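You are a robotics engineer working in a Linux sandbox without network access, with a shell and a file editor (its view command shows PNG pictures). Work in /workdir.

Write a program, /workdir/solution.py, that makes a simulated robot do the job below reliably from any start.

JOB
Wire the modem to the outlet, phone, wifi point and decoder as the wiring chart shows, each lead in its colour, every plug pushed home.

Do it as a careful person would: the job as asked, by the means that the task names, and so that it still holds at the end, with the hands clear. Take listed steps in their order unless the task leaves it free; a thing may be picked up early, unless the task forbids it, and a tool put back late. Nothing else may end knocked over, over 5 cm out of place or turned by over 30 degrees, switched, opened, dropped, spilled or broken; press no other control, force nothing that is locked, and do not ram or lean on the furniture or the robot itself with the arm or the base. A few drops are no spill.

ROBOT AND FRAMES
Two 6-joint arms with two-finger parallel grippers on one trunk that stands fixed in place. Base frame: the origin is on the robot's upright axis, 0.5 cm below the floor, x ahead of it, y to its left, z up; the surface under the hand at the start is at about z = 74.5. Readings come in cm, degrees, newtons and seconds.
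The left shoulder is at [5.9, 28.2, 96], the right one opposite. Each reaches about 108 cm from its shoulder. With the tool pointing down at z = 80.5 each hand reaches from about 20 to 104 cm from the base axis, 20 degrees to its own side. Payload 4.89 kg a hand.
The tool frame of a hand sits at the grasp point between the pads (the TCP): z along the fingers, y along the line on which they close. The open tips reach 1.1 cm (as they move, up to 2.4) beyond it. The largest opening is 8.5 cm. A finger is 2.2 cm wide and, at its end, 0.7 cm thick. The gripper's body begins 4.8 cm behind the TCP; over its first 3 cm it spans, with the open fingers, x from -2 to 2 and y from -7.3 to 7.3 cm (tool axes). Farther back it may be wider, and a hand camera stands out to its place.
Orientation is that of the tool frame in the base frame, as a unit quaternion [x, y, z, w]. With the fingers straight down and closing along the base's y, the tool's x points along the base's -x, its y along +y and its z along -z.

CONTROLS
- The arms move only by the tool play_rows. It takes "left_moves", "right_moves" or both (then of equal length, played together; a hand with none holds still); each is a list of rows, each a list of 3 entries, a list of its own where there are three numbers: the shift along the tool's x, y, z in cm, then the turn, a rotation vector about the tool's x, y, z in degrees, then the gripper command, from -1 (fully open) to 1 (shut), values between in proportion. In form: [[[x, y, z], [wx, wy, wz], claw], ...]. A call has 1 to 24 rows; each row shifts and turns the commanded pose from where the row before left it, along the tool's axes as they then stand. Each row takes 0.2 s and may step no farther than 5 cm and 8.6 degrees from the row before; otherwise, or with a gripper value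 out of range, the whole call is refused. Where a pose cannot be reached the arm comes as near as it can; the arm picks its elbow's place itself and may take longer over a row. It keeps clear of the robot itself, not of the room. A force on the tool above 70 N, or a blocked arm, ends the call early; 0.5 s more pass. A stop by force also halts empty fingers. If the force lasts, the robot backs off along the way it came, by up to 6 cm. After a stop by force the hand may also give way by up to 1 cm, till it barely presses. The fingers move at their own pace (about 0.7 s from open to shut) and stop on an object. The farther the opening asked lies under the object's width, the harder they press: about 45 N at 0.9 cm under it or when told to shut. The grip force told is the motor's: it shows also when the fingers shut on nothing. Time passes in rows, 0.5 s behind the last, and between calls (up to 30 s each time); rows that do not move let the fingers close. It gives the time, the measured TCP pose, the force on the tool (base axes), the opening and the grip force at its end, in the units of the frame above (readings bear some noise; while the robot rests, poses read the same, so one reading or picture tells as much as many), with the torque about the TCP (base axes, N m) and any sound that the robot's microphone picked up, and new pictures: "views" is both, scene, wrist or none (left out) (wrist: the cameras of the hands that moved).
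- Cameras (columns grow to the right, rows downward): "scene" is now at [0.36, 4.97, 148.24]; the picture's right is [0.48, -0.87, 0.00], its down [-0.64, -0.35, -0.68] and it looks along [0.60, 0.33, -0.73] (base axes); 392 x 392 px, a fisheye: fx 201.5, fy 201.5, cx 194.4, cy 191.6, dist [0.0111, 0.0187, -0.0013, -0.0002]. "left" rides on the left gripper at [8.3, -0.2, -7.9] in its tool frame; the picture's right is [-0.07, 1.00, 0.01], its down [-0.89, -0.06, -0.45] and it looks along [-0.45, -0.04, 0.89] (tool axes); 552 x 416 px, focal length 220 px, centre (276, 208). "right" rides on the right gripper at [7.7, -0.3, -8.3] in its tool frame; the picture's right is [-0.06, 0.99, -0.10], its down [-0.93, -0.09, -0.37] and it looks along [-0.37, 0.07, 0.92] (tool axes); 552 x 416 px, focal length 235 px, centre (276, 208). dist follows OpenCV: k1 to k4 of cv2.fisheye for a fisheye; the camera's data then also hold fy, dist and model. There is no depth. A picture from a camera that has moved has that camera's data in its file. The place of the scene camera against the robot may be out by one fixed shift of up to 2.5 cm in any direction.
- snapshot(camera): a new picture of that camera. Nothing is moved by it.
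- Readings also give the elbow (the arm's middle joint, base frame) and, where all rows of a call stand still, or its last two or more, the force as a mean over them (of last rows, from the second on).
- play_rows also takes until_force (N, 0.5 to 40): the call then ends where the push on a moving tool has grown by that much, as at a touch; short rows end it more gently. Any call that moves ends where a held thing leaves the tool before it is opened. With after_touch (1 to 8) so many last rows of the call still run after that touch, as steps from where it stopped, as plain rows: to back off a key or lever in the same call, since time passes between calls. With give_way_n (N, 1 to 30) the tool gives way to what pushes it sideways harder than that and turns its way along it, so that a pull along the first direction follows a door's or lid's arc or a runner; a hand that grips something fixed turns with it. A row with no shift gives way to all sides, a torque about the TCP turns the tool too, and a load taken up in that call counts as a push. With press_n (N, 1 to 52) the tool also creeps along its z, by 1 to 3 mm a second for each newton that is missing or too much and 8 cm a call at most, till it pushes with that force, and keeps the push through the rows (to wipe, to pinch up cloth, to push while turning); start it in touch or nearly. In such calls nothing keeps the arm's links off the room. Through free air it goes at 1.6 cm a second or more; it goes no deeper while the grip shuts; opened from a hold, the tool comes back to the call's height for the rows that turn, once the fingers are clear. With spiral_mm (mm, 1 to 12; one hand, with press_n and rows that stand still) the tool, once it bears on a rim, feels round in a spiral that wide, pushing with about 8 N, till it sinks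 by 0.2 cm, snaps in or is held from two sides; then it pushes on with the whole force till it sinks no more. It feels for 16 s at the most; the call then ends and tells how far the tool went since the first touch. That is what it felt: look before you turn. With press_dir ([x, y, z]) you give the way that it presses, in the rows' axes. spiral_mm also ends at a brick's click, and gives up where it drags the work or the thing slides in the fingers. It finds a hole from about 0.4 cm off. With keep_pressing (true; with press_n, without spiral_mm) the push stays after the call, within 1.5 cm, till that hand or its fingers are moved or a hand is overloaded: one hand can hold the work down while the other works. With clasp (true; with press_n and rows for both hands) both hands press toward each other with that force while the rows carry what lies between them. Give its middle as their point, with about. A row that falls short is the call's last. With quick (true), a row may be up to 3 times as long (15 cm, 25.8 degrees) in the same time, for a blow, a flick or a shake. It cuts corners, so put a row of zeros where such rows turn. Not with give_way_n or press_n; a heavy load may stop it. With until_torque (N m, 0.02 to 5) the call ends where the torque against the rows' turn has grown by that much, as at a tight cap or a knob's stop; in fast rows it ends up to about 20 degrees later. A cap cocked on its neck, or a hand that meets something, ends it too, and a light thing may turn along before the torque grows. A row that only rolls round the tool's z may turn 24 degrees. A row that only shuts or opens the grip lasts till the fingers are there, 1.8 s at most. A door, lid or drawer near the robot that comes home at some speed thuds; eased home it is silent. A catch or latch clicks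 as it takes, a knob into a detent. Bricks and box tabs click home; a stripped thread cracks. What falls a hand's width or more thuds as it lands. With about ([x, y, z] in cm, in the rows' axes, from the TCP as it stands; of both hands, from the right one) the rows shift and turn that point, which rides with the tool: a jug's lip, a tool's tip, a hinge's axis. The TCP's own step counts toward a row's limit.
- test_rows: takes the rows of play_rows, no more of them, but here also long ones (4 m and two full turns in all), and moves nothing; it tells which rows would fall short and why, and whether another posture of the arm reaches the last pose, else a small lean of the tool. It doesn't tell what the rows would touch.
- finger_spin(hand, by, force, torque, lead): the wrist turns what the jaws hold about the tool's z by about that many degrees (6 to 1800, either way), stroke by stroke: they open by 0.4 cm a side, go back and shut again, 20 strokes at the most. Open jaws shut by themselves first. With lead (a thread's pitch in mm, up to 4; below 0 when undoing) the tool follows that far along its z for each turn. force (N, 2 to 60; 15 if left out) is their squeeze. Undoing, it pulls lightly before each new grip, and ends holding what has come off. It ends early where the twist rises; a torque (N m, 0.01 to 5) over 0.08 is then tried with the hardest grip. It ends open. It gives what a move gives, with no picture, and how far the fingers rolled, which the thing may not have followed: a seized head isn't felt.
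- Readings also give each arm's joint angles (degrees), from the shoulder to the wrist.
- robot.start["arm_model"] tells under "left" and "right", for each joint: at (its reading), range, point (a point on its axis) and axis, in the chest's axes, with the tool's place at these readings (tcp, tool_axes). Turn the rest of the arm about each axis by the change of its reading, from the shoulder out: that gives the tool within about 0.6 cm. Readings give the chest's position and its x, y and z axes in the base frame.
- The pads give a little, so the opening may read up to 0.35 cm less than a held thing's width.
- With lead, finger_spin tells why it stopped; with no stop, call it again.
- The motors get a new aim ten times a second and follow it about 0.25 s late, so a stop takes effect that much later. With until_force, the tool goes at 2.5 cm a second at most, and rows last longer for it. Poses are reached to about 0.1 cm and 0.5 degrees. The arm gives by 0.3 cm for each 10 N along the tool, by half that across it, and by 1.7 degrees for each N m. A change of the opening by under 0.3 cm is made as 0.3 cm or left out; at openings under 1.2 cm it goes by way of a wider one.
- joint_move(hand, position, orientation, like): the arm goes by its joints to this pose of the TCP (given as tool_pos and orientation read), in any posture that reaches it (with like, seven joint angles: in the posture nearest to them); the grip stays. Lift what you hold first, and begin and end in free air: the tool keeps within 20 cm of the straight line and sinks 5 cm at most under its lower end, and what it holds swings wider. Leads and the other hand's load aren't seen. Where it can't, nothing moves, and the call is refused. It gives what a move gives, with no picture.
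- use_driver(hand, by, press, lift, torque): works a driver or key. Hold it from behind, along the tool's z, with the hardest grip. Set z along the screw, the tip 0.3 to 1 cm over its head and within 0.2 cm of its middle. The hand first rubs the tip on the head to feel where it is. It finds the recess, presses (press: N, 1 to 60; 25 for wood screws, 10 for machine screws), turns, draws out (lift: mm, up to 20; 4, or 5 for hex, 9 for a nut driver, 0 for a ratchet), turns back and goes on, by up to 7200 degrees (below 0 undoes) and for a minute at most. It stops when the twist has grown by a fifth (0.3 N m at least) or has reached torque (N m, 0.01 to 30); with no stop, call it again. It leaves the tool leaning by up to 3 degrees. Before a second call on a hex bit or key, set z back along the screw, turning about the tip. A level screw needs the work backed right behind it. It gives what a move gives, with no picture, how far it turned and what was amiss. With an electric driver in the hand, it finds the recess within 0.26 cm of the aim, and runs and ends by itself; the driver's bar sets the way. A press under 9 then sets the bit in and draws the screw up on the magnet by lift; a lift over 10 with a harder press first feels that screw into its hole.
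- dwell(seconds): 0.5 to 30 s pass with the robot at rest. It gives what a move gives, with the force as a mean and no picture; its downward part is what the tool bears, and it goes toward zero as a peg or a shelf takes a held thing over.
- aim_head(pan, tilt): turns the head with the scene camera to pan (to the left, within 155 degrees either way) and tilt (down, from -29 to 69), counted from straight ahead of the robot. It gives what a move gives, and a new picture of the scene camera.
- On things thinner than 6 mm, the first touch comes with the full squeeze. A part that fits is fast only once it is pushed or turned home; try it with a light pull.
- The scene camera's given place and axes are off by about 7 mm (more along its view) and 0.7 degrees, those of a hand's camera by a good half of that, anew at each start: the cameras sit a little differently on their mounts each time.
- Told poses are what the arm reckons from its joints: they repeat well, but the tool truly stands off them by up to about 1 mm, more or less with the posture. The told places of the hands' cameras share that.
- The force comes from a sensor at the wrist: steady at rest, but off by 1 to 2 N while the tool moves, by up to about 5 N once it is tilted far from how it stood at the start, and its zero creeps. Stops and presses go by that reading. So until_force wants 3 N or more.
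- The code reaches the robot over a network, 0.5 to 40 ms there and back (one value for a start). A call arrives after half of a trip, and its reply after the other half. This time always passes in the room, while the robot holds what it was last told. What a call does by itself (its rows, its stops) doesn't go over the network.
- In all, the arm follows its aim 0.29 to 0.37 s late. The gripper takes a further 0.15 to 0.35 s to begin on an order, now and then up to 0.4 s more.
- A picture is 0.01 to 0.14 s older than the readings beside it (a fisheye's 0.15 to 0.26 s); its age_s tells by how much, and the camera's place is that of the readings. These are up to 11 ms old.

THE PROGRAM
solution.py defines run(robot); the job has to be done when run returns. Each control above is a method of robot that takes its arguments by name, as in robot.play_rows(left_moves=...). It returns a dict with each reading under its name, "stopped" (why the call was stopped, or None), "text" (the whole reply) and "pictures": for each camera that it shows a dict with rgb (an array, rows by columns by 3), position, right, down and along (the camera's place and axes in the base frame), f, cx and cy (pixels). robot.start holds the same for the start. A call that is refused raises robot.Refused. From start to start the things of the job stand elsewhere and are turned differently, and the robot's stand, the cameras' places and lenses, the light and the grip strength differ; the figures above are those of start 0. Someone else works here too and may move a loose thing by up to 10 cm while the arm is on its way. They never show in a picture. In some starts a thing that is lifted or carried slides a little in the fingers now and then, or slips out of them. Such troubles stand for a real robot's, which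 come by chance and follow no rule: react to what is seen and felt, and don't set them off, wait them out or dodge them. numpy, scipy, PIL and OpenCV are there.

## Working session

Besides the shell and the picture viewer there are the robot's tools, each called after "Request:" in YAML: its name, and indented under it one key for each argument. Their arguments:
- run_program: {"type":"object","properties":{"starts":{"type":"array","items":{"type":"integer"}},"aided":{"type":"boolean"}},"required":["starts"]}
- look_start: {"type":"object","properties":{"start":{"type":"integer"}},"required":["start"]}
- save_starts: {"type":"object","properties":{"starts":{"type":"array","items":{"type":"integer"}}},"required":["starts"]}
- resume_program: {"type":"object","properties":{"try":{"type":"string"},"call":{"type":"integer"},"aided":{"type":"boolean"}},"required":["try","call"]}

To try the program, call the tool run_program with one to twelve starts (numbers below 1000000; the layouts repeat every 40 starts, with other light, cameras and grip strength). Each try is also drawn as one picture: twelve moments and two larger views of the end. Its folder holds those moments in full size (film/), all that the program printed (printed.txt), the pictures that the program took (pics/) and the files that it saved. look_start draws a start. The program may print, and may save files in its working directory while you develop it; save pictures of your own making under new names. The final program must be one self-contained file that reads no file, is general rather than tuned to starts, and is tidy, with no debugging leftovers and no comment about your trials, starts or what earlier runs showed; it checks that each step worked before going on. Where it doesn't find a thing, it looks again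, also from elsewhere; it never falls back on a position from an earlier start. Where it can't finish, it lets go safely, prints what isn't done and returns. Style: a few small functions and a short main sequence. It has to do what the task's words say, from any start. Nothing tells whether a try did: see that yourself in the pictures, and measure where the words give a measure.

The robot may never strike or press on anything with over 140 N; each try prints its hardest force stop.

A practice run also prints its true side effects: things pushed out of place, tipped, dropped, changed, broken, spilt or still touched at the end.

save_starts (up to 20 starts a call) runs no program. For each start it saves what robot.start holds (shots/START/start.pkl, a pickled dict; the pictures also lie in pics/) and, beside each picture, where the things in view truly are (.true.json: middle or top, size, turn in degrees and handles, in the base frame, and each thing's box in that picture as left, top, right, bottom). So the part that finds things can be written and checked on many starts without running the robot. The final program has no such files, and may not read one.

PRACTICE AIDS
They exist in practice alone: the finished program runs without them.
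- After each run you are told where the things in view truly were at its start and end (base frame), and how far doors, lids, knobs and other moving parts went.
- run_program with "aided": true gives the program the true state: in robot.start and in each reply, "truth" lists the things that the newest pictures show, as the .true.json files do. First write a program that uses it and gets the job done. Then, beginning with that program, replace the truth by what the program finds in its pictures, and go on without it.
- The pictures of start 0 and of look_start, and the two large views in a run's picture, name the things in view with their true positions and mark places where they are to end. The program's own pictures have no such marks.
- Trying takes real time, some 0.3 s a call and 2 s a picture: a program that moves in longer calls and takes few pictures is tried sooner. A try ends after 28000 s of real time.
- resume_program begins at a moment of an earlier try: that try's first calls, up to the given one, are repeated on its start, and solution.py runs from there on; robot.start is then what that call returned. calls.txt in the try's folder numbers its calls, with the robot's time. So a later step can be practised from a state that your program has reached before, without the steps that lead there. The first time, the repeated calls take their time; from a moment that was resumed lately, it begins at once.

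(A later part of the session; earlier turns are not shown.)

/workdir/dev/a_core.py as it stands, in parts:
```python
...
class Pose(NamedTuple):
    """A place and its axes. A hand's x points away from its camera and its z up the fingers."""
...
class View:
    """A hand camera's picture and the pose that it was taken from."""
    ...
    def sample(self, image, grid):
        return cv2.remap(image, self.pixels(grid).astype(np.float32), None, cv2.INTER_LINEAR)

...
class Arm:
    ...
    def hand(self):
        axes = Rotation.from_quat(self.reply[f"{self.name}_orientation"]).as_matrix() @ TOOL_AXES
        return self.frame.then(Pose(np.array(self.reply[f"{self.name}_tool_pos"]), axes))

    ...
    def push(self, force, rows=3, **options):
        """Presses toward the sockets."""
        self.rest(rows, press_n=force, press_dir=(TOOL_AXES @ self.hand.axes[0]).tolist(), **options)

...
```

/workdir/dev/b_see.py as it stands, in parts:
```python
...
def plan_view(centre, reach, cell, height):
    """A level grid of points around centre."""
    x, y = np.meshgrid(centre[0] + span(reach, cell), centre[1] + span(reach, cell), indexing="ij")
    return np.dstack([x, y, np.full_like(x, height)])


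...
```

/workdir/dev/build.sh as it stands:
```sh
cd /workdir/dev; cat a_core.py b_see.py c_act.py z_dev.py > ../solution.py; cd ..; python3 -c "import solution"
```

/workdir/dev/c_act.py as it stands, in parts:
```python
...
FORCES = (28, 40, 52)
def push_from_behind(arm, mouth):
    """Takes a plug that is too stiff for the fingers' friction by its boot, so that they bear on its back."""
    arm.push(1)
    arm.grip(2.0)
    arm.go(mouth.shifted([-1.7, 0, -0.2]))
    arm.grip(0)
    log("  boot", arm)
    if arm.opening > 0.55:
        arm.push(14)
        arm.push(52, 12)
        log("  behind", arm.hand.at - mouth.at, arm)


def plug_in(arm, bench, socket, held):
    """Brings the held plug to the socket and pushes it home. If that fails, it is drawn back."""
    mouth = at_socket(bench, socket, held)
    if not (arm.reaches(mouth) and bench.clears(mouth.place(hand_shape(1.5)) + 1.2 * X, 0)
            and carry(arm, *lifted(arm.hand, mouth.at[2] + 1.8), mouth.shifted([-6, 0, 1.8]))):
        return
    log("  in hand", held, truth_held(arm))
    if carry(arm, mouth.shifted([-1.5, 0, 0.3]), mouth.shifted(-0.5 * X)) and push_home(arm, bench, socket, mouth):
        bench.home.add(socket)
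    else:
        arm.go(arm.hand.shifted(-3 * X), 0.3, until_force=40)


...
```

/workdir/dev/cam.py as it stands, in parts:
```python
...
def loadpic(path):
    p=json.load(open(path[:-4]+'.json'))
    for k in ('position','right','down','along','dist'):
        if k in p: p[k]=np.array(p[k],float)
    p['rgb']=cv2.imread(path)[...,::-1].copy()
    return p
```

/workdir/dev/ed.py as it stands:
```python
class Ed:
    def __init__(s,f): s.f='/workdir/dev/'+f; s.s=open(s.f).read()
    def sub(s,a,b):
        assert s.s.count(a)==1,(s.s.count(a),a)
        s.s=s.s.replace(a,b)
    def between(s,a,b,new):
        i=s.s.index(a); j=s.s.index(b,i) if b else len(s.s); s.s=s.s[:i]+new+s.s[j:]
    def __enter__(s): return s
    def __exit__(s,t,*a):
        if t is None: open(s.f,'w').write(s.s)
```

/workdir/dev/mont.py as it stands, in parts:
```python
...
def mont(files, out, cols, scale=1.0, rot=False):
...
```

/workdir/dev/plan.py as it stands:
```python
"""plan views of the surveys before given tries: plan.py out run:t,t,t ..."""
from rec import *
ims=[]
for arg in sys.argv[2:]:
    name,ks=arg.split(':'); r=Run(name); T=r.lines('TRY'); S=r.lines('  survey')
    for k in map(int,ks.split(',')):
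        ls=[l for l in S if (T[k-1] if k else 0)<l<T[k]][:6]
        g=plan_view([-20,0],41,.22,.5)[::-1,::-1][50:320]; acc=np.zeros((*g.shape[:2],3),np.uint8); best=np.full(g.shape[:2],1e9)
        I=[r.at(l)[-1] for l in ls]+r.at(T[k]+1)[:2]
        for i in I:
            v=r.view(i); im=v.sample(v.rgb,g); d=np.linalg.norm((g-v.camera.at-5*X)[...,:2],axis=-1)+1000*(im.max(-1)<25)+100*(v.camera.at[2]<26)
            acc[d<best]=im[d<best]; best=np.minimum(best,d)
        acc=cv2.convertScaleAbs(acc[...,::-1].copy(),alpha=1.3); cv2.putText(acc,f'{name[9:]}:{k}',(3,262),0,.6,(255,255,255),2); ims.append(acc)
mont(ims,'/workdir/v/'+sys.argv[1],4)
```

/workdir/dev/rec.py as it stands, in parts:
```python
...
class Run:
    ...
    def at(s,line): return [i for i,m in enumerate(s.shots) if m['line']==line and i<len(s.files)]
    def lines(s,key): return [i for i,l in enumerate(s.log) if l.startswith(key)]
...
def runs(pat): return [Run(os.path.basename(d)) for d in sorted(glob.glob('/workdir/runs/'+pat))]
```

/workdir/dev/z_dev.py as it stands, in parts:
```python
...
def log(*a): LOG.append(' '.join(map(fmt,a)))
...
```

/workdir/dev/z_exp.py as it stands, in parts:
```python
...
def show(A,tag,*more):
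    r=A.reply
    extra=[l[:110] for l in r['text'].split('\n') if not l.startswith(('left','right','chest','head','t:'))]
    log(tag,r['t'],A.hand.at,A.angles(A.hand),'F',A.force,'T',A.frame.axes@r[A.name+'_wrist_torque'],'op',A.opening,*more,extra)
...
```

View /workdir/runs/015_start6/grasps.jpg

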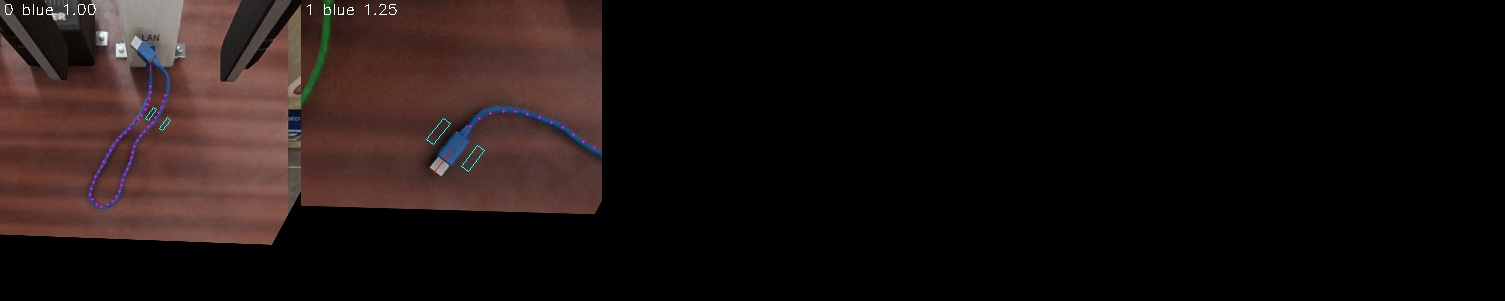

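```bash
cd /workdir/dev; cat > e1.py <<'E'
from ed import Ed
with Ed('c_act.py') as e:
    e.sub('[-1.7, 0, -0.2]','[-1.7, 0, -0.35]')
    e.between('''    if arm.opening > 0.55:
        arm.push(14)''','def plug_in','''    for force in (14, *FORCES, max(FORCES)):
        if not arm.snapped and arm.opening > 0.55:
            arm.push(force, 4, keep_pressing=True)
            log("  behind", arm.hand.at - mouth.at, arm)


''')
E
python3 e1.py; sh build.sh
```

```text
(no output)
```

Request:
run_program:
  starts: [7,11,12,13,15,16,17,18,19,20,23,26]
  aided: true

```text
start 7: the program ran to its end; ended at 806 s after 356 calls; force stops 0; side effects: none; picture: runs/016_start7/film.png
truly, at the start (base frame, cm): grey lead middle [62.3, -46.0, 74.3]; grey plug middle [60.4, -32.3, 74.6], turned 25.0 degrees; grey plug middle [66.6, -31.6, 74.6], turned -6.0 degrees; green lead middle [62.3, 1.7, 74.3]; green plug middle [52.6, -9.1, 74.6], turned 153.0 degrees; green plug middle [57.3, -12.3, 74.6], turned 145.0 degrees; blue lead middle [52.5, -33.7, 74.3]; blue plug middle [56.5, -19.3, 74.6], turned -11.0 degrees; blue plug middle [63.7, -23.8, 74.6], turned -39.0 degrees; yellow lead middle [73.8, -3.1, 74.3]; yellow plug middle [64.3, -13.0, 74.6], turned 146.0 degrees; yellow plug middle [67.9, -17.5, 74.6], turned 150.0 degrees
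truly, at the end (base frame, cm): grey lead middle [71.2, 0.0, 75.5]; grey plug middle [86.6, 10.7, 77.4], turned -104.0 degrees; grey plug middle [79.4, -17.8, 77.4], turned -105.0 degrees; green lead middle [67.5, -8.9, 75.6]; green plug middle [78.4, -21.7, 77.4], turned -105.0 degrees; blue lead middle [65.6, -40.4, 75.8]; blue plug middle [77.4, -25.6, 77.4], turned -104.0 degrees; yellow lead middle [62.4, -34.0, 76.0]; yellow plug middle [72.5, -44.5, 77.4], turned -104.0 degrees; yellow plug middle [76.4, -29.4, 77.4], turned -105.0 degrees
missing - truly - tries 12

start 11: the program ran to its end; ended at 864 s after 391 calls; force stops 0; side effects: none; picture: runs/016_start11/film.png
truly, at the start (base frame, cm): grey lead middle [72.2, -23.1, 75.3]; grey plug middle [71.6, -8.5, 75.3], turned -7.0 degrees; grey plug middle [76.0, -9.0, 75.3], turned -7.0 degrees; green lead middle [61.8, 12.3, 75.0]; green plug middle [57.1, -0.5, 75.3], turned -170.0 degrees; green plug middle [63.0, -3.0, 75.3], turned -172.0 degrees; blue lead middle [73.7, -42.9, 74.9]; blue plug middle [71.4, -29.5, 75.3], turned -9.0 degrees; blue plug middle [74.7, -27.8, 75.3], turned 0.0 degrees; yellow lead middle [85.5, 28.4, 74.9]; yellow plug middle [79.5, 15.1, 75.3], turned 161.0 degrees; yellow plug middle [84.3, 13.8, 75.3], turned 170.0 degrees
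truly, at the end (base frame, cm): grey lead middle [72.1, 13.8, 76.3]; grey plug middle [86.5, 26.3, 78.0], turned -97.0 degrees; green lead middle [70.3, 5.5, 76.3]; green plug middle [84.8, 12.4, 78.0], turned -97.0 degrees; blue lead middle [68.3, -26.4, 76.2]; blue plug middle [77.0, -45.0, 78.0], turned -98.0 degrees; yellow lead middle [66.4, -20.4, 76.2]; yellow plug middle [79.1, -30.1, 78.0], turned -98.0 degrees
missing - truly wifi point tries 13

start 12: the program ran to its end; ended at 937 s after 432 calls; force stops 0; side effects: none; picture: runs/016_start12/film.png
truly, at the start (base frame, cm): grey lead middle [80.7, -10.0, 75.2]; grey plug middle [74.2, 4.1, 75.5], turned 45.0 degrees; grey plug middle [75.3, -1.1, 75.4], turned 74.0 degrees; green lead middle [49.6, 40.4, 75.0]; green plug middle [56.2, 26.5, 75.4], turned -147.0 degrees; green plug middle [57.8, 29.6, 75.4], turned -163.0 degrees; blue lead middle [66.8, -0.4, 75.0]; blue plug middle [57.9, 11.4, 75.4], turned 22.0 degrees; blue plug middle [65.8, 15.2, 75.4], turned 12.0 degrees; yellow lead middle [59.0, 43.9, 75.0]; yellow plug middle [64.2, 28.9, 75.4], turned -137.0 degrees; yellow plug middle [73.4, 38.0, 75.4], turned -130.0 degrees
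truly, at the end (base frame, cm): grey lead middle [74.7, 40.9, 77.8]; grey plug middle [83.0, 25.3, 78.3], turned -85.0 degrees; grey plug middle [79.3, 54.3, 78.2], turned 97.0 degrees; green lead middle [68.7, 29.1, 76.4]; green plug middle [83.6, 21.1, 78.3], turned -83.0 degrees; blue lead middle [75.1, -1.3, 76.4]; blue plug middle [84.2, 17.0, 78.3], turned -82.0 degrees; blue plug middle [88.5, -17.1, 78.3], turned -84.0 degrees; yellow lead middle [72.6, 3.0, 76.4]; yellow plug middle [84.7, 12.8, 78.3], turned -82.0 degrees
missing - truly - tries 15

start 13: the program ran to its end; ended at 873 s after 380 calls; force stops 0; side effects: none; picture: runs/016_start13/film.png
truly, at the start (base frame, cm): grey lead middle [62.7, -30.8, 73.5]; grey plug middle [69.2, -17.0, 73.7], turned -36.0 degrees; grey plug middle [73.7, -21.5, 73.7], turned -31.0 degrees; green lead middle [58.5, 26.3, 73.3]; green plug middle [59.1, 11.0, 73.7], turned -165.0 degrees; green plug middle [62.5, 13.3, 73.7], turned 179.0 degrees; blue lead middle [62.1, -17.2, 73.3]; blue plug middle [54.4, -4.7, 73.7], turned 31.0 degrees; blue plug middle [59.1, -3.1, 73.7], turned 20.0 degrees; yellow lead middle [74.1, 2.4, 73.3]; yellow plug middle [63.0, -6.3, 73.7], turned 143.0 degrees; yellow plug middle [67.4, -11.6, 73.7], turned 138.0 degrees
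truly, at the end (base frame, cm): grey lead middle [71.3, 16.6, 74.8]; grey plug middle [78.6, 1.2, 76.4], turned -101.0 degrees; grey plug middle [83.5, 30.2, 76.4], turned -97.0 degrees; green lead middle [66.8, 9.3, 74.6]; green plug middle [81.2, 16.4, 76.4], turned -97.0 degrees; green plug middle [77.9, -2.8, 76.4], turned -101.0 degrees; blue lead middle [63.5, -21.8, 74.4]; blue plug middle [77.2, -6.7, 76.4], turned -99.0 degrees; blue plug middle [71.3, -40.7, 76.4], turned -101.0 degrees; yellow lead middle [63.1, -16.7, 75.1]; yellow plug middle [73.9, -25.9, 76.4], turned -99.0 degrees; yellow plug middle [76.6, -10.6, 76.4], turned -100.0 degrees
missing - truly - tries 13

start 15: the program ran to its end; ended at 1038 s after 457 calls; force stops 0; side effects: none; picture: runs/016_start15/film.png
truly, at the start (base frame, cm): grey lead middle [87.3, -20.2, 75.1]; grey plug middle [76.6, -10.4, 75.4], turned 41.0 degrees; grey plug middle [85.0, -4.3, 75.4], turned 22.0 degrees; green lead middle [66.8, 12.4, 75.3]; green plug middle [59.9, -0.5, 75.5], turned 163.0 degrees; green plug middle [64.2, -2.0, 75.4], turned 157.0 degrees; blue lead middle [73.2, -23.8, 75.1]; blue plug middle [68.7, -10.0, 75.4], turned 9.0 degrees; blue plug middle [74.0, -8.9, 75.4], turned 3.0 degrees; yellow lead middle [65.5, 13.5, 75.3]; yellow plug middle [72.3, 0.5, 75.5], turned -145.0 degrees; yellow plug middle [76.3, 3.4, 75.4], turned -136.0 degrees
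truly, at the end (base frame, cm): grey lead middle [69.8, 19.4, 76.4]; grey plug middle [78.8, 35.8, 78.2], turned -77.0 degrees; grey plug middle [85.0, 7.1, 78.2], turned -79.0 degrees; green lead middle [70.4, 9.7, 76.4]; green plug middle [81.8, 22.1, 78.2], turned -77.0 degrees; blue lead middle [79.3, -20.0, 76.4]; blue plug middle [93.9, -34.6, 78.2], turned -78.0 degrees; yellow lead middle [77.2, -17.5, 79.1]; yellow plug middle [90.8, -19.9, 78.3], turned 102.0 degrees
missing - truly - tries 15

start 16: the program ran to its end; ended at 2922 s after 1368 calls; force stops 0; side effects: none; picture: runs/016_start16/film.png
truly, at the start (base frame, cm): grey lead middle [61.5, -10.9, 75.1]; grey plug middle [67.2, 2.4, 75.3], turned -30.0 degrees; grey plug middle [70.0, 1.0, 75.3], turned -27.0 degrees; green lead middle [55.2, 35.6, 75.0]; green plug middle [47.9, 22.5, 75.3], turned 155.0 degrees; green plug middle [57.9, 20.7, 75.3], turned -161.0 degrees; blue lead middle [61.6, -12.1, 75.2]; blue plug middle [55.8, 1.3, 75.3], turned 15.0 degrees; blue plug middle [60.0, 2.4, 75.4], turned 16.0 degrees; yellow lead middle [63.8, 26.0, 75.1]; yellow plug middle [60.4, 11.8, 75.3], turned 177.0 degrees; yellow plug middle [63.7, 12.2, 75.3], turned -166.0 degrees
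truly, at the end (base frame, cm): grey lead middle [64.8, 32.0, 76.9]; grey plug middle [70.6, 52.9, 78.0], turned -79.0 degrees; grey plug middle [74.8, 23.6, 78.0], turned -81.0 degrees; green lead middle [66.0, 22.7, 77.1]; green plug middle [75.6, 19.7, 78.0], turned -79.0 degrees; blue lead middle [72.1, 3.4, 77.4]; blue plug middle [81.0, -18.3, 78.0], turned 97.0 degrees; yellow lead middle [64.0, 4.1, 76.5]; yellow plug middle [79.0, -3.4, 78.0], turned -83.0 degrees; yellow plug middle [76.7, 11.9, 78.0], turned -81.0 degrees
missing LAN 1 truly LAN 1 tries 62

start 17: the program ran to its end; ended at 762 s after 342 calls; force stops 0; side effects: none; picture: runs/016_start17/film.png
truly, at the start (base frame, cm): grey lead middle [70.9, -9.8, 73.5]; grey plug middle [63.3, 2.9, 73.9], turned 20.0 degrees; grey plug middle [70.9, 5.5, 73.9], turned 10.0 degrees; green lead middle [56.5, 24.5, 73.6]; green plug middle [58.2, 11.0, 73.9], turned -174.0 degrees; green plug middle [64.7, 11.4, 73.9], turned -134.0 degrees; blue lead middle [61.5, -15.9, 73.5]; blue plug middle [56.7, -2.0, 73.9], turned 11.0 degrees; blue plug middle [61.0, -1.2, 73.9], turned 11.0 degrees; yellow lead middle [59.3, 32.0, 73.6]; yellow plug middle [59.9, 17.3, 73.9], turned -173.0 degrees; yellow plug middle [64.7, 18.2, 73.9], turned -162.0 degrees
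truly, at the end (base frame, cm): grey lead middle [62.7, 34.1, 74.7]; grey plug middle [72.5, 48.5, 76.8], turned -83.0 degrees; grey plug middle [75.8, 19.4, 76.8], turned -85.0 degrees; green lead middle [68.7, 26.8, 75.1]; green plug middle [76.2, 15.3, 76.8], turned -85.0 degrees; green plug middle [74.1, 34.6, 76.8], turned -84.0 degrees; blue lead middle [67.4, -7.2, 74.9]; blue plug middle [76.7, 11.2, 76.8], turned -83.0 degrees; blue plug middle [80.5, -23.0, 76.8], turned -84.0 degrees; yellow lead middle [64.0, -1.7, 74.9]; yellow plug middle [77.2, 7.1, 76.8], turned -84.0 degrees
missing - truly - tries 11

start 18: the program ran to its end; ended at 728 s after 337 calls; force stops 0; side effects: none; picture: runs/016_start18/film.png
truly, at the start (base frame, cm): grey lead middle [81.1, 7.1, 74.1]; grey plug middle [72.4, 18.1, 74.5], turned 43.0 degrees; grey plug middle [75.6, 21.1, 74.5], turned 43.0 degrees; green lead middle [45.4, 46.0, 74.1]; green plug middle [49.5, 31.6, 74.5], turned -157.0 degrees; green plug middle [57.0, 36.2, 74.5], turned -135.0 degrees; blue lead middle [71.5, -10.5, 74.2]; blue plug middle [70.7, 4.4, 74.6], turned 3.0 degrees; blue plug middle [68.5, 3.1, 74.5], turned 17.0 degrees; yellow lead middle [68.9, 38.5, 74.1]; yellow plug middle [59.9, 26.4, 74.5], turned 146.0 degrees; yellow plug middle [67.5, 23.7, 74.5], turned 157.0 degrees
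truly, at the end (base frame, cm): grey lead middle [62.4, 40.0, 75.5]; grey plug middle [70.8, 56.8, 77.3], turned -75.0 degrees; green lead middle [63.4, 31.0, 75.3]; green plug middle [79.2, 24.4, 77.3], turned -75.0 degrees; blue lead middle [73.7, 1.0, 75.4]; blue plug middle [80.3, 20.4, 77.3], turned -75.0 degrees; yellow lead middle [70.5, 6.0, 75.5]; yellow plug middle [81.3, 16.5, 77.3], turned -75.0 degrees
missing - truly - tries 10

start 19: the program ran to its end; ended at 792 s after 351 calls; force stops 0; side effects: none; picture: runs/016_start19/film.png
truly, at the start (base frame, cm): grey lead middle [69.2, -47.4, 74.3]; grey plug middle [67.3, -33.5, 74.7], turned 31.0 degrees; grey plug middle [73.6, -33.3, 74.7], turned 1.0 degrees; green lead middle [75.1, -9.8, 74.4]; green plug middle [76.0, -22.4, 74.7], turned 170.0 degrees; green plug middle [78.3, -24.0, 74.7], turned 156.0 degrees; blue lead middle [60.0, -28.6, 74.3]; blue plug middle [63.1, -14.3, 74.7], turned -16.0 degrees; blue plug middle [67.1, -15.6, 74.7], turned -24.0 degrees; yellow lead middle [75.2, -2.1, 74.6]; yellow plug middle [72.8, -17.6, 74.8], turned 175.0 degrees; yellow plug middle [86.4, -12.9, 74.7], turned -136.0 degrees
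truly, at the end (base frame, cm): grey lead middle [76.2, -0.2, 75.5]; grey plug middle [90.8, 11.1, 77.5], turned -100.0 degrees; grey plug middle [85.4, -17.7, 77.5], turned -101.0 degrees; green lead middle [73.9, -12.5, 75.9]; green plug middle [84.6, -21.8, 77.5], turned -101.0 degrees; blue lead middle [69.5, -40.6, 75.6]; blue plug middle [83.8, -25.8, 77.5], turned -100.0 degrees; blue plug middle [77.3, -59.6, 77.5], turned -102.0 degrees; yellow lead middle [69.6, -35.0, 76.1]; yellow plug middle [80.1, -44.9, 77.5], turned -100.0 degrees; yellow plug middle [83.1, -29.8, 77.5], turned -101.0 degrees
missing - truly - tries 11

start 20: the program ran to its end; ended at 1255 s after 554 calls; force stops 0; side effects: none; picture: runs/016_start20/film.png
truly, at the start (base frame, cm): grey lead middle [54.3, -26.4, 74.1]; grey plug middle [65.0, -13.6, 74.3], turned -61.0 degrees; grey plug middle [70.1, -28.8, 74.3], turned -77.0 degrees; green lead middle [60.3, 1.2, 74.1]; green plug middle [67.9, -7.6, 74.3], turned 172.0 degrees; green plug middle [65.8, -9.3, 74.4], turned 159.0 degrees; blue lead middle [59.2, -19.2, 73.9]; blue plug middle [55.0, -5.1, 74.3], turned 8.0 degrees; blue plug middle [59.1, -4.5, 74.3], turned 11.0 degrees; yellow lead middle [61.9, 13.1, 73.9]; yellow plug middle [63.6, -1.9, 74.3], turned -156.0 degrees; yellow plug middle [69.5, 0.7, 74.3], turned -165.0 degrees
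truly, at the end (base frame, cm): grey lead middle [67.3, 15.1, 76.3]; grey plug middle [75.0, 29.9, 77.1], turned -85.0 degrees; grey plug middle [76.2, 0.7, 77.1], turned -90.0 degrees; green lead middle [73.1, -0.8, 77.2]; green plug middle [75.6, 16.0, 77.1], turned -88.0 degrees; blue lead middle [68.2, -25.3, 75.7]; blue plug middle [77.7, -41.9, 77.1], turned -89.0 degrees; yellow lead middle [63.3, -18.3, 75.5]; yellow plug middle [77.2, -26.9, 77.2], turned -88.0 degrees
missing - truly - tries 25

start 23: the program ran to its end; ended at 2924 s after 1702 calls; force stops 0; side effects: is grey lead a on the floor; is grey lead b on the floor; picture: runs/016_start23/film.png
truly, at the start (base frame, cm): grey lead middle [73.0, 19.3, 75.2]; grey plug middle [63.9, 25.7, 75.2], turned 68.0 degrees; grey plug middle [62.5, 28.8, 75.5], turned 3.0 degrees; green lead middle [58.0, 46.1, 74.9]; green plug middle [56.1, 31.5, 75.2], turned 180.0 degrees; green plug middle [60.3, 31.7, 75.2], turned -177.0 degrees; blue lead middle [76.8, 7.5, 74.8]; blue plug middle [64.7, 16.0, 75.2], turned 46.0 degrees; blue plug middle [67.8, 19.1, 75.2], turned 46.0 degrees; yellow lead middle [67.4, 41.9, 74.9]; yellow plug middle [76.0, 30.0, 75.2], turned -137.0 degrees; yellow plug middle [79.2, 33.1, 75.2], turned -134.0 degrees
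truly, at the end (base frame, cm): grey lead middle [46.3, 17.2, 0.9]; grey plug middle [39.3, 4.5, 1.2], turned 130.0 degrees; green lead middle [67.1, 38.5, 76.1]; green plug middle [77.9, 51.2, 77.9], turned -75.0 degrees; blue lead middle [77.2, 8.9, 76.2]; yellow lead middle [74.2, 13.7, 76.3]; yellow plug middle [84.9, 24.6, 77.9], turned -75.0 degrees
missing DSL outlet truly DSL outlet tries 32

start 26: the program ran to its end; ended at 747 s after 340 calls; force stops 0; side effects: none; picture: runs/016_start26/film.png
truly, at the start (base frame, cm): grey lead middle [77.5, -29.9, 75.0]; grey plug middle [72.9, -16.0, 75.4], turned 19.0 degrees; grey plug middle [77.3, -15.3, 75.4], turned 14.0 degrees; green lead middle [48.9, 15.1, 75.0]; green plug middle [53.3, 0.2, 75.4], turned -145.0 degrees; green plug middle [61.7, 6.9, 75.4], turned -140.0 degrees; blue lead middle [55.3, -27.3, 75.0]; blue plug middle [63.4, -13.7, 75.4], turned -39.0 degrees; blue plug middle [69.0, -22.2, 75.4], turned -46.0 degrees; yellow lead middle [72.5, 20.5, 75.0]; yellow plug middle [63.7, 9.2, 75.4], turned 158.0 degrees; yellow plug middle [69.5, 5.3, 75.4], turned 161.0 degrees
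truly, at the end (base frame, cm): grey lead middle [67.1, 16.3, 76.3]; grey plug middle [78.2, 31.6, 78.1], turned -85.0 degrees; grey plug middle [80.5, 2.3, 78.1], turned -86.0 degrees; green lead middle [66.4, 7.2, 76.3]; green plug middle [79.3, 17.7, 78.1], turned -86.0 degrees; blue lead middle [71.2, -23.7, 76.4]; blue plug middle [83.6, -40.2, 78.1], turned -86.0 degrees; yellow lead middle [67.9, -18.5, 76.6]; yellow plug middle [82.5, -25.2, 78.1], turned 94.0 degrees
missing - truly - tries 12
```

```bash
cd /workdir; cat > dev/s.sh <<'E'
python3 /workdir/dev/show.py "$@" | sed -E 's/\(true[^)]*\)//; s/ [0-9.]+\/[0-9.]+ #/ #/; s/ (p|28|40):[0-9.]+ (28:[0-9.]+ )?(40:[0-9.]+ )?SNAP/ SNAP/g; s/ +stopped in row [0-9]+ \([a-z ]*\)://' | cut -c1-${W:-190}
E
sh dev/s.sh 016_start16 0 20; echo; sh dev/s.sh 016_start23 0 8; grep "socket wifi" runs/016_start11/log.txt
```

```text
0 s3 aside l cord #0 op0.36
1 s4 DSL l 1.04@-9.2,-15.8,0.7/54 body #1 op1.39 SNAP
2 s3 outlet l 1.06@-12.0,9.4,0.7/55 cov0.09 body #2 op1.39 SNAP
3 s3 phone l 0.76@-15.5,11.7,0.7/-70 cov3.18 cord #3 op0.41 shift -22.2,12.5,2.6/-107,0,5
4 s6 phone l 1.04@-23.3,9.2,1.0/-104,0,-6 body #4 op1.39 HELD 0.4,0.0,-2.6/0,0,-36 true 0.7,-0.0,-2.7/0,0,-31 SNAP
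5 s1 PHONE l 0.87@-27.0,17.3,0.7/-121 cov1.01 cord #5 op0.41 shift -28.1,1.2,2.6/-126,0,5
6 s1 PHONE l 1.14@-29.8,-1.6,0.7/-117 body #6 op1.45 SNAP
7 s2 wifi point l 1.24@-13.7,33.0,1.0/102,-13,-2 body #7 op1.45 shift -23.8,0.9,2.8/-125,0,15
8 s2 LAN 1 l 1.18@-24.1,5.3,1.3/-71,-4,-18 body #8 op1.33 !carry stopped -22.4,-15.5,14.4/-79,0,66 F[2 5 0] op1.3 the force on the tool ch shift -20.4,-0.5,3.2/-67,0,15
9 s3 LAN 1 l 1.22@-22.4,-3.1,0.9/-38,16,1 body #9 op1.33 !carry stopped -22.4,-16.4,15.0/-79,0,50 F[ 2  5 -1] op1.3 the force on the too shift -15.1,-2.5,2.7/-24,0,15
10 s2 wifi point r 1.13@-14.4,-2.7,0.7/3 body #10 op1.33 !carry stopped -21.8,-19.7,15.2/74,0,49 F[ 2  4 -1] op1.3 the force on the too shift -13.6,-10.0,2.7/-24,0,15
11 s1 wifi point r 1.09@-15.6,-11.0,0.7/24 body #11 op1.8 SQUARE rol0.77 reg1.48 HELD 0.6,0.0,-2.3/0,0,-15 true 1.1,0.0,-2.6/0,1,-9 p:-0. s:0.3 !SHORT -6.3,-36.4,5.9/-2,0,13 -6.1,-36.5,6.5/-
12 s2 LAN 1 l 1.14@-12.2,15.5,0.7/91 cov0.40 body #12 op1.36 !carry stopped -16.0,2.5,13.3/25,0,28 F[2 3 1] op1.3 the force on the tool chan shift -19.4,12.5,2.7/123,0,15
13 s2 wifi point r 1.06@-5.1,-20.6,0.9/70,-42,-31 body #13 op1.92 SQUARE rol1.33 reg1.45 HELD 0.6,0.0,-2.3/0,0,-15 true 0.1,0.0,-1.9/0,0,-4 p:0.49 28:0.49 40:0.66 52:1.51 !SHORT -5.3,-36.5,5
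14 s1 wifi point r 1.10@-6.2,-20.9,1.1/82,43,-13 body #14 op1.92 SQUARE rol0.77 reg1.92 rol0.77 reg1.68 rol0.77 reg1.45 HELD 0.6,0.0,-2.3/0,0,-15 true 0.4,0.0,-2.3/-180,-1,19 SNAP
15 s2 LAN 1 l 0.92@-6.4,7.5,2.0/36,-3,-44 cov1.45 cord #15 op0.27 shift -17.1,-10.8,3.6/113,0,5 !carry stopped -10.8,4.4,7.9/41,0,5 F[ 2  3 -1] op0.2 the force on the tool chan
16 s1 LAN 1 l 0.91@-6.6,8.4,1.8/60,-15,-34 cov1.35 cord #16 op0.27 shift -17.8,-16.7,2.6/126,0,5 !carry stopped -10.8,-10.8,6.9/126,0,5 F[0 4 0] op0.3 the force on the tool chan sock LAN 0.0
17 s1 LAN 1 l 0.73@-7.3,8.6,2.1/32,50,-34 cov3.10 cord #17 op0.48 shift -17.1,-10.3,3.5/82,0,5 !carry stopped -10.5,5.4,7.8/37,0,6 F[ 3  3 -1] op0.4 the force on the tool chan
18 s1 LAN 1 l 0.67@-7.0,8.4,1.9/67,-30,-30 cov2.51 cord #18 op0.53 shift -16.8,-9.3,3.9/90,0,5 !carry stopped -9.8,6.0,8.2/37,0,5 F[4 5 0] op0.4 the force on the tool changed 
19 s2 LAN 2 l 1.17@-33.0,-15.3,0.7/-62 body #19 op1.39 SNAP

0 s5 aside l cord #0 op0.37
1 s5 DSL l 0.88@-21.6,3.4,1.1/76,20,-15 cov0.53 cord #1 op0.41 shift -14.9,-8.4,2.6/141,0,5
2 s2 DSL l 0.93@-21.1,3.0,0.7/80 cov0.59 cord #2 op0.41 shift -19.2,-22.9,2.6/104,0,5
3 s1 DSL l 0.86@-21.2,-4.9,1.1/49,1,-11 cov0.50 cord #3 op0.41 shift -18.2,-2.8,2.5/65,0,50
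4 s1 DSL l 0.97@-15.0,0.8,1.0/35,4,-9 cov0.37 cord #4 op0.41 shift -32.3,-28.5,2.6/56,0,5
5 s4 outlet l 0.83@-22.5,-7.8,0.7/40 cov0.13 body #5 !blocked -23.4,-8.6,4.1/40,0,15 F[1 2 3] op2.1 the force on the tool changed by 
6 s3 outlet l 0.89@-22.2,-7.8,0.7/38 cov0.16 cord #6 op0.37 shift -45.9,-30.5,2.6/38,0,5
7 s1 DSL l 0.95@-33.1,-16.4,1.0/11,3,-10 cov0.63 cord #7 op0.41 shift -54.4,-30.9,2.6/59,0,5
  socket wifi point blue:0.98@-1.24,-36.53,3.44/-0,0,-0
```

```bash
cd /workdir/dev; python3 plan.py a.png 016_start16:1,2,3,7,8,12,15,19 016_start23:1,2,4,5; cd ..; grep -n -B3 -A14 "rolled" runs/016_start16/log.txt | grep -v -E "survey|close" | sed -n 3,14p | cut -c1-200
```

```text
130-  shown -22.42,-21.11,15.29/80,-0,52 F[ 3  5 -2] op1.33   0.56,-0.00,-2.32/-0,0,-15 0.66,-0.07,-2.23/88,52,41
131:  rolled 90 -21.46,-16.03,16.69/170,53,-0 F[1 4 0] op0.77  
132-  regripped -22.47,-21.35,15.26/80,-0,51 F[-2  0 -1] op1.48   1.22,-0.05,-2.62/0,1,-9
133-  in hand 0.59,0.00,-2.27/-0,0,-15 1.10,0.01,-2.59/0,1,-9
134-  pushed [-0.   -0.04  0.06] -3.58,-36.51,5.46/-0,-0,15 F[-14   2   2] op1.39  
135-  spiral [0.3  0.09 0.46] -3.28,-36.38,5.86/-2,0,13 F[ -6   4 -14] op1.45  
136-  SHORT -6.28,-36.39,5.87/-2,0,13 -6.14,-36.54,6.49/-2,0,14 F[0 2 0] op1.39  
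137-  shift to -15.14,-19.28,2.70/-11,0,15
140-TRY LAN 1 left 854.00
142-  covered 0.40
143-  grasp 0.51 0.88 -12.23,14.33,2.70/91,0,15 2.80 True 0
144-  picture 12
```

View /workdir/v/a.png

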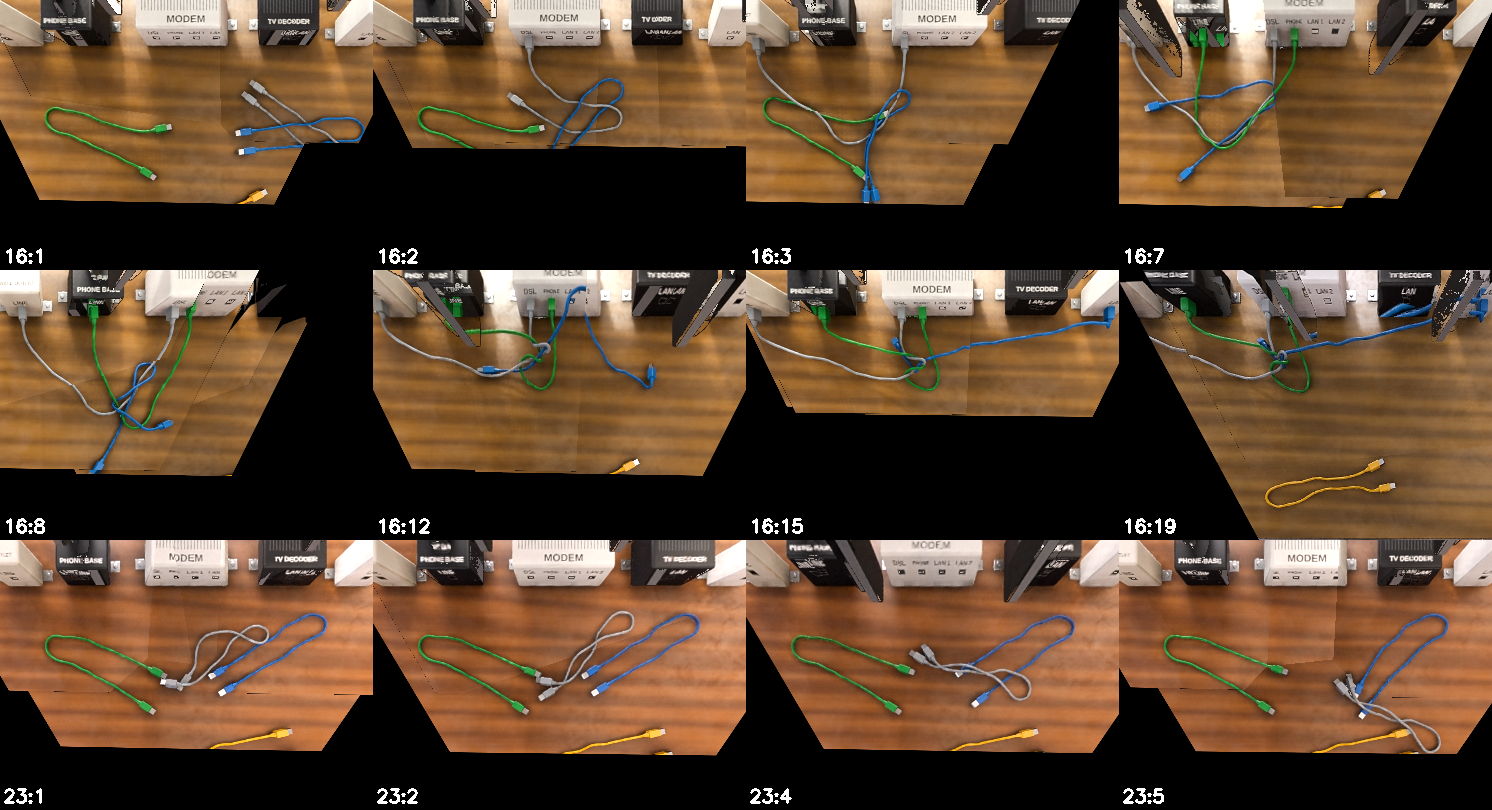

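```bash
cd /workdir/dev; cat > t21.py <<'E'
from rec import *
ims=[]
for r in runs('012_*')+runs('016_*')+runs('011_start[23]'):
    if r.name=='012_start23': continue
    T=r.lines('TRY'); first=[l for l in T if 'aside' not in r.log[l]][0]
    I=[i for i,m in enumerate(r.shots) if m['line']<=first+1 and i>1]
    g=plan_view([-20,0],52,.35,.5)[::-1,::-1][80:235]; acc=np.zeros((*g.shape[:2],3),np.uint8); best=np.full(g.shape[:2],1e9)
    last={m['arm']:m for m in r.shots}
    for i in I:
        m=last[r.shots[i]['arm']]; v=View(loadpic(r.files[i]),Pose(*m['frame']),Pose(*m['err']))
        if v.camera.at[2]<18: continue
        im=v.sample(v.rgb,g); d=np.linalg.norm((g-v.camera.at-5*X)[...,:2],axis=-1)+1000*(im.max(-1)<35)+30*(r.shots[i]['line']>T[0]+1)
        acc[d<best]=im[d<best]; best=np.minimum(best,d)
    acc=cv2.convertScaleAbs(acc[...,::-1].copy(),alpha=1.3); cv2.putText(acc,f'{r.name[9:]}:{len(T)}',(3,150),0,.6,(255,255,255),2); ims.append(acc)
mont(ims,'/workdir/v/a.png',5)
E
python3 t21.py
```

```text
(no output)
```

View /workdir/v/a.png

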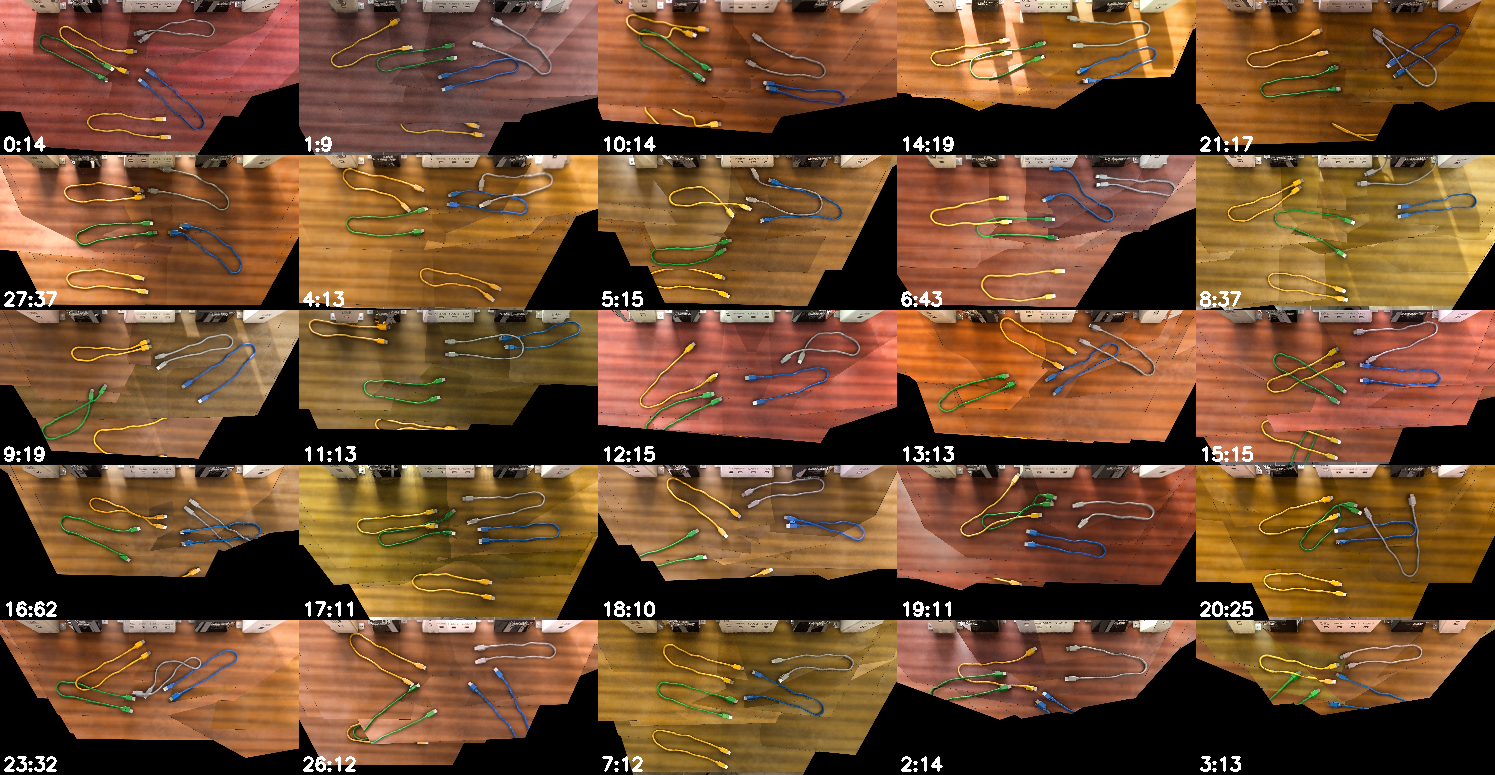

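```bash
cd /workdir; python3 -c "
import cv2,numpy as np
a=cv2.imread('runs/016_start23/grasps.jpg')[:602]
cv2.imwrite('v/a.png',a)"; python3 dev/show.py 016_start23 1 10 | grep -o -E "(cov[0-9.]+ )?(cord|body) [0-9./]+ #[0-9]+" | tr '\n' ';'; echo; W=150 sh dev/s.sh 016_start20
```

```text
cov0.53 cord 0.70/0.73 #1;cov0.59 cord 0.86/0.91 #2;cov0.50 cord 0.95/1.17 #3;cov0.37 cord 1.11/1.22 #4;cov0.13 body 0.28/1.27 #5;cov0.16 cord 1.27/1.39 #6;cov0.63 cord 1.29/1.44 #7;
0 s3 aside l cord #0 op0.43
1 s10 DSL r 1.11@-8.1,-23.1,0.7/11 body #1 op1.48 SNAP
2 s1 outlet r 0.98@-4.8,-7.6,0.7/-25 body #2 op1.48 shift -13.8,34.9,2.7/101,0,15
3 s2 outlet l 0.94@-1.2,9.9,1.4/7,4,2 cov0.10 body #3 op1.51 HELD 0.5,-0.0,-2.1/0,0,-3 true 0.2,0.0,-2.4/0,0,-10 p:0.46 28:0.49 40:0.52 52:0.63 boo0.0
4 s3 outlet l 0.57@-1.9,25.2,0.7/31
5 s0 draw l cord #4 !blocked -18.0,18.1,3.3/-20,0,5 F[0 0 2] op2.2 the force on the tool changed by 
6 s1 outlet l 0.89@-2.3,22.5,1.0/31,-9,-15 cov0.16 body #5 op1.48 HELD 0.6,0.0,-2.2/0,0,-30 true 0.6,0.1,-2.0/1,0,-26 SNAP
7 s1 phone l 1.00@-10.7,1.9,0.7/-92 cov0.31 body #6 op1.48 SNAP
8 s7 PHONE l 0.82@-0.1,17.4,6.4/-75,-22,-9 #7
9 s0 draw l cord #8 op0.0
10 s1 PHONE l 0.81@-0.6,16.8,1.2/-73,3,-35 #9
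11 s0 draw l cord #10 op0.0
12 s3 PHONE l 0.76@-0.6,16.7,1.4/-83,12,-35 #11
13 s0 draw l cord #12 op0.32 shift -11.0,2.8,2.6/81,0,5 !carry stopped -9.7,11.8,6.9/-130,0,5 F[ 2  4 -2] op0.3 the force on the tool ch !carry stoppe
14 s8 PHONE l 0.64@-0.7,17.0,1.6/33,3,-35
15 s0 draw l cord #13 op0.32 shift -11.0,1.3,2.6/81,0,5
16 s1 PHONE r 1.06@-14.1,2.8,1.1/46,14,-12 body #14 !blocked -15.2,1.5,4.0/49,0,30 F[2 1 2] op2.1 the force on the tool changed by 
17 s1 PHONE r 1.06@-14.2,2.8,1.1/46,14,-13 cord #15 op0.43 shift -30.9,5.1,2.6/-30,0,5
18 s1 PHONE l 1.15@-19.0,10.4,0.7/-93 body #16 op1.48 HELD 0.6,-0.0,-2.3/0,0,-15 true 0.7,-0.0,-2.1/0,0,-24 p:0.61 28:0.64 40:0.69 52:1.54 SNAP
19 s2 wifi point r 1.09@-20.6,4.6,0.7/103 cord #17 op0.4 shift -25.8,-0.3,2.6/134,0,5
20 s1 wifi point r 1.01@-23.2,5.2,0.7/92 body #18 op1.44 SNAP
21 s1 LAN 1 r 1.00@-21.8,-19.3,0.7/107 body #19 op1.48 SNAP
22 s1 LAN 2 l 1.36@-37.2,3.3,0.7/-104 body #20 op1.48 SNAP
23 s1 decoder l 1.35@-44.0,-2.7,0.7/-155 body #21 op1.48 shift -26.8,18.6,2.7/127,0,15
24 s1 decoder r 1.31@-22.3,0.7,1.3/51,35,10 body #22 op1.48 HELD 0.6,-0.0,-2.2/0,0,-8 true 0.5,-0.0,-2.6/0,0,-13 p:0.1 s:0.66 SNAP
```

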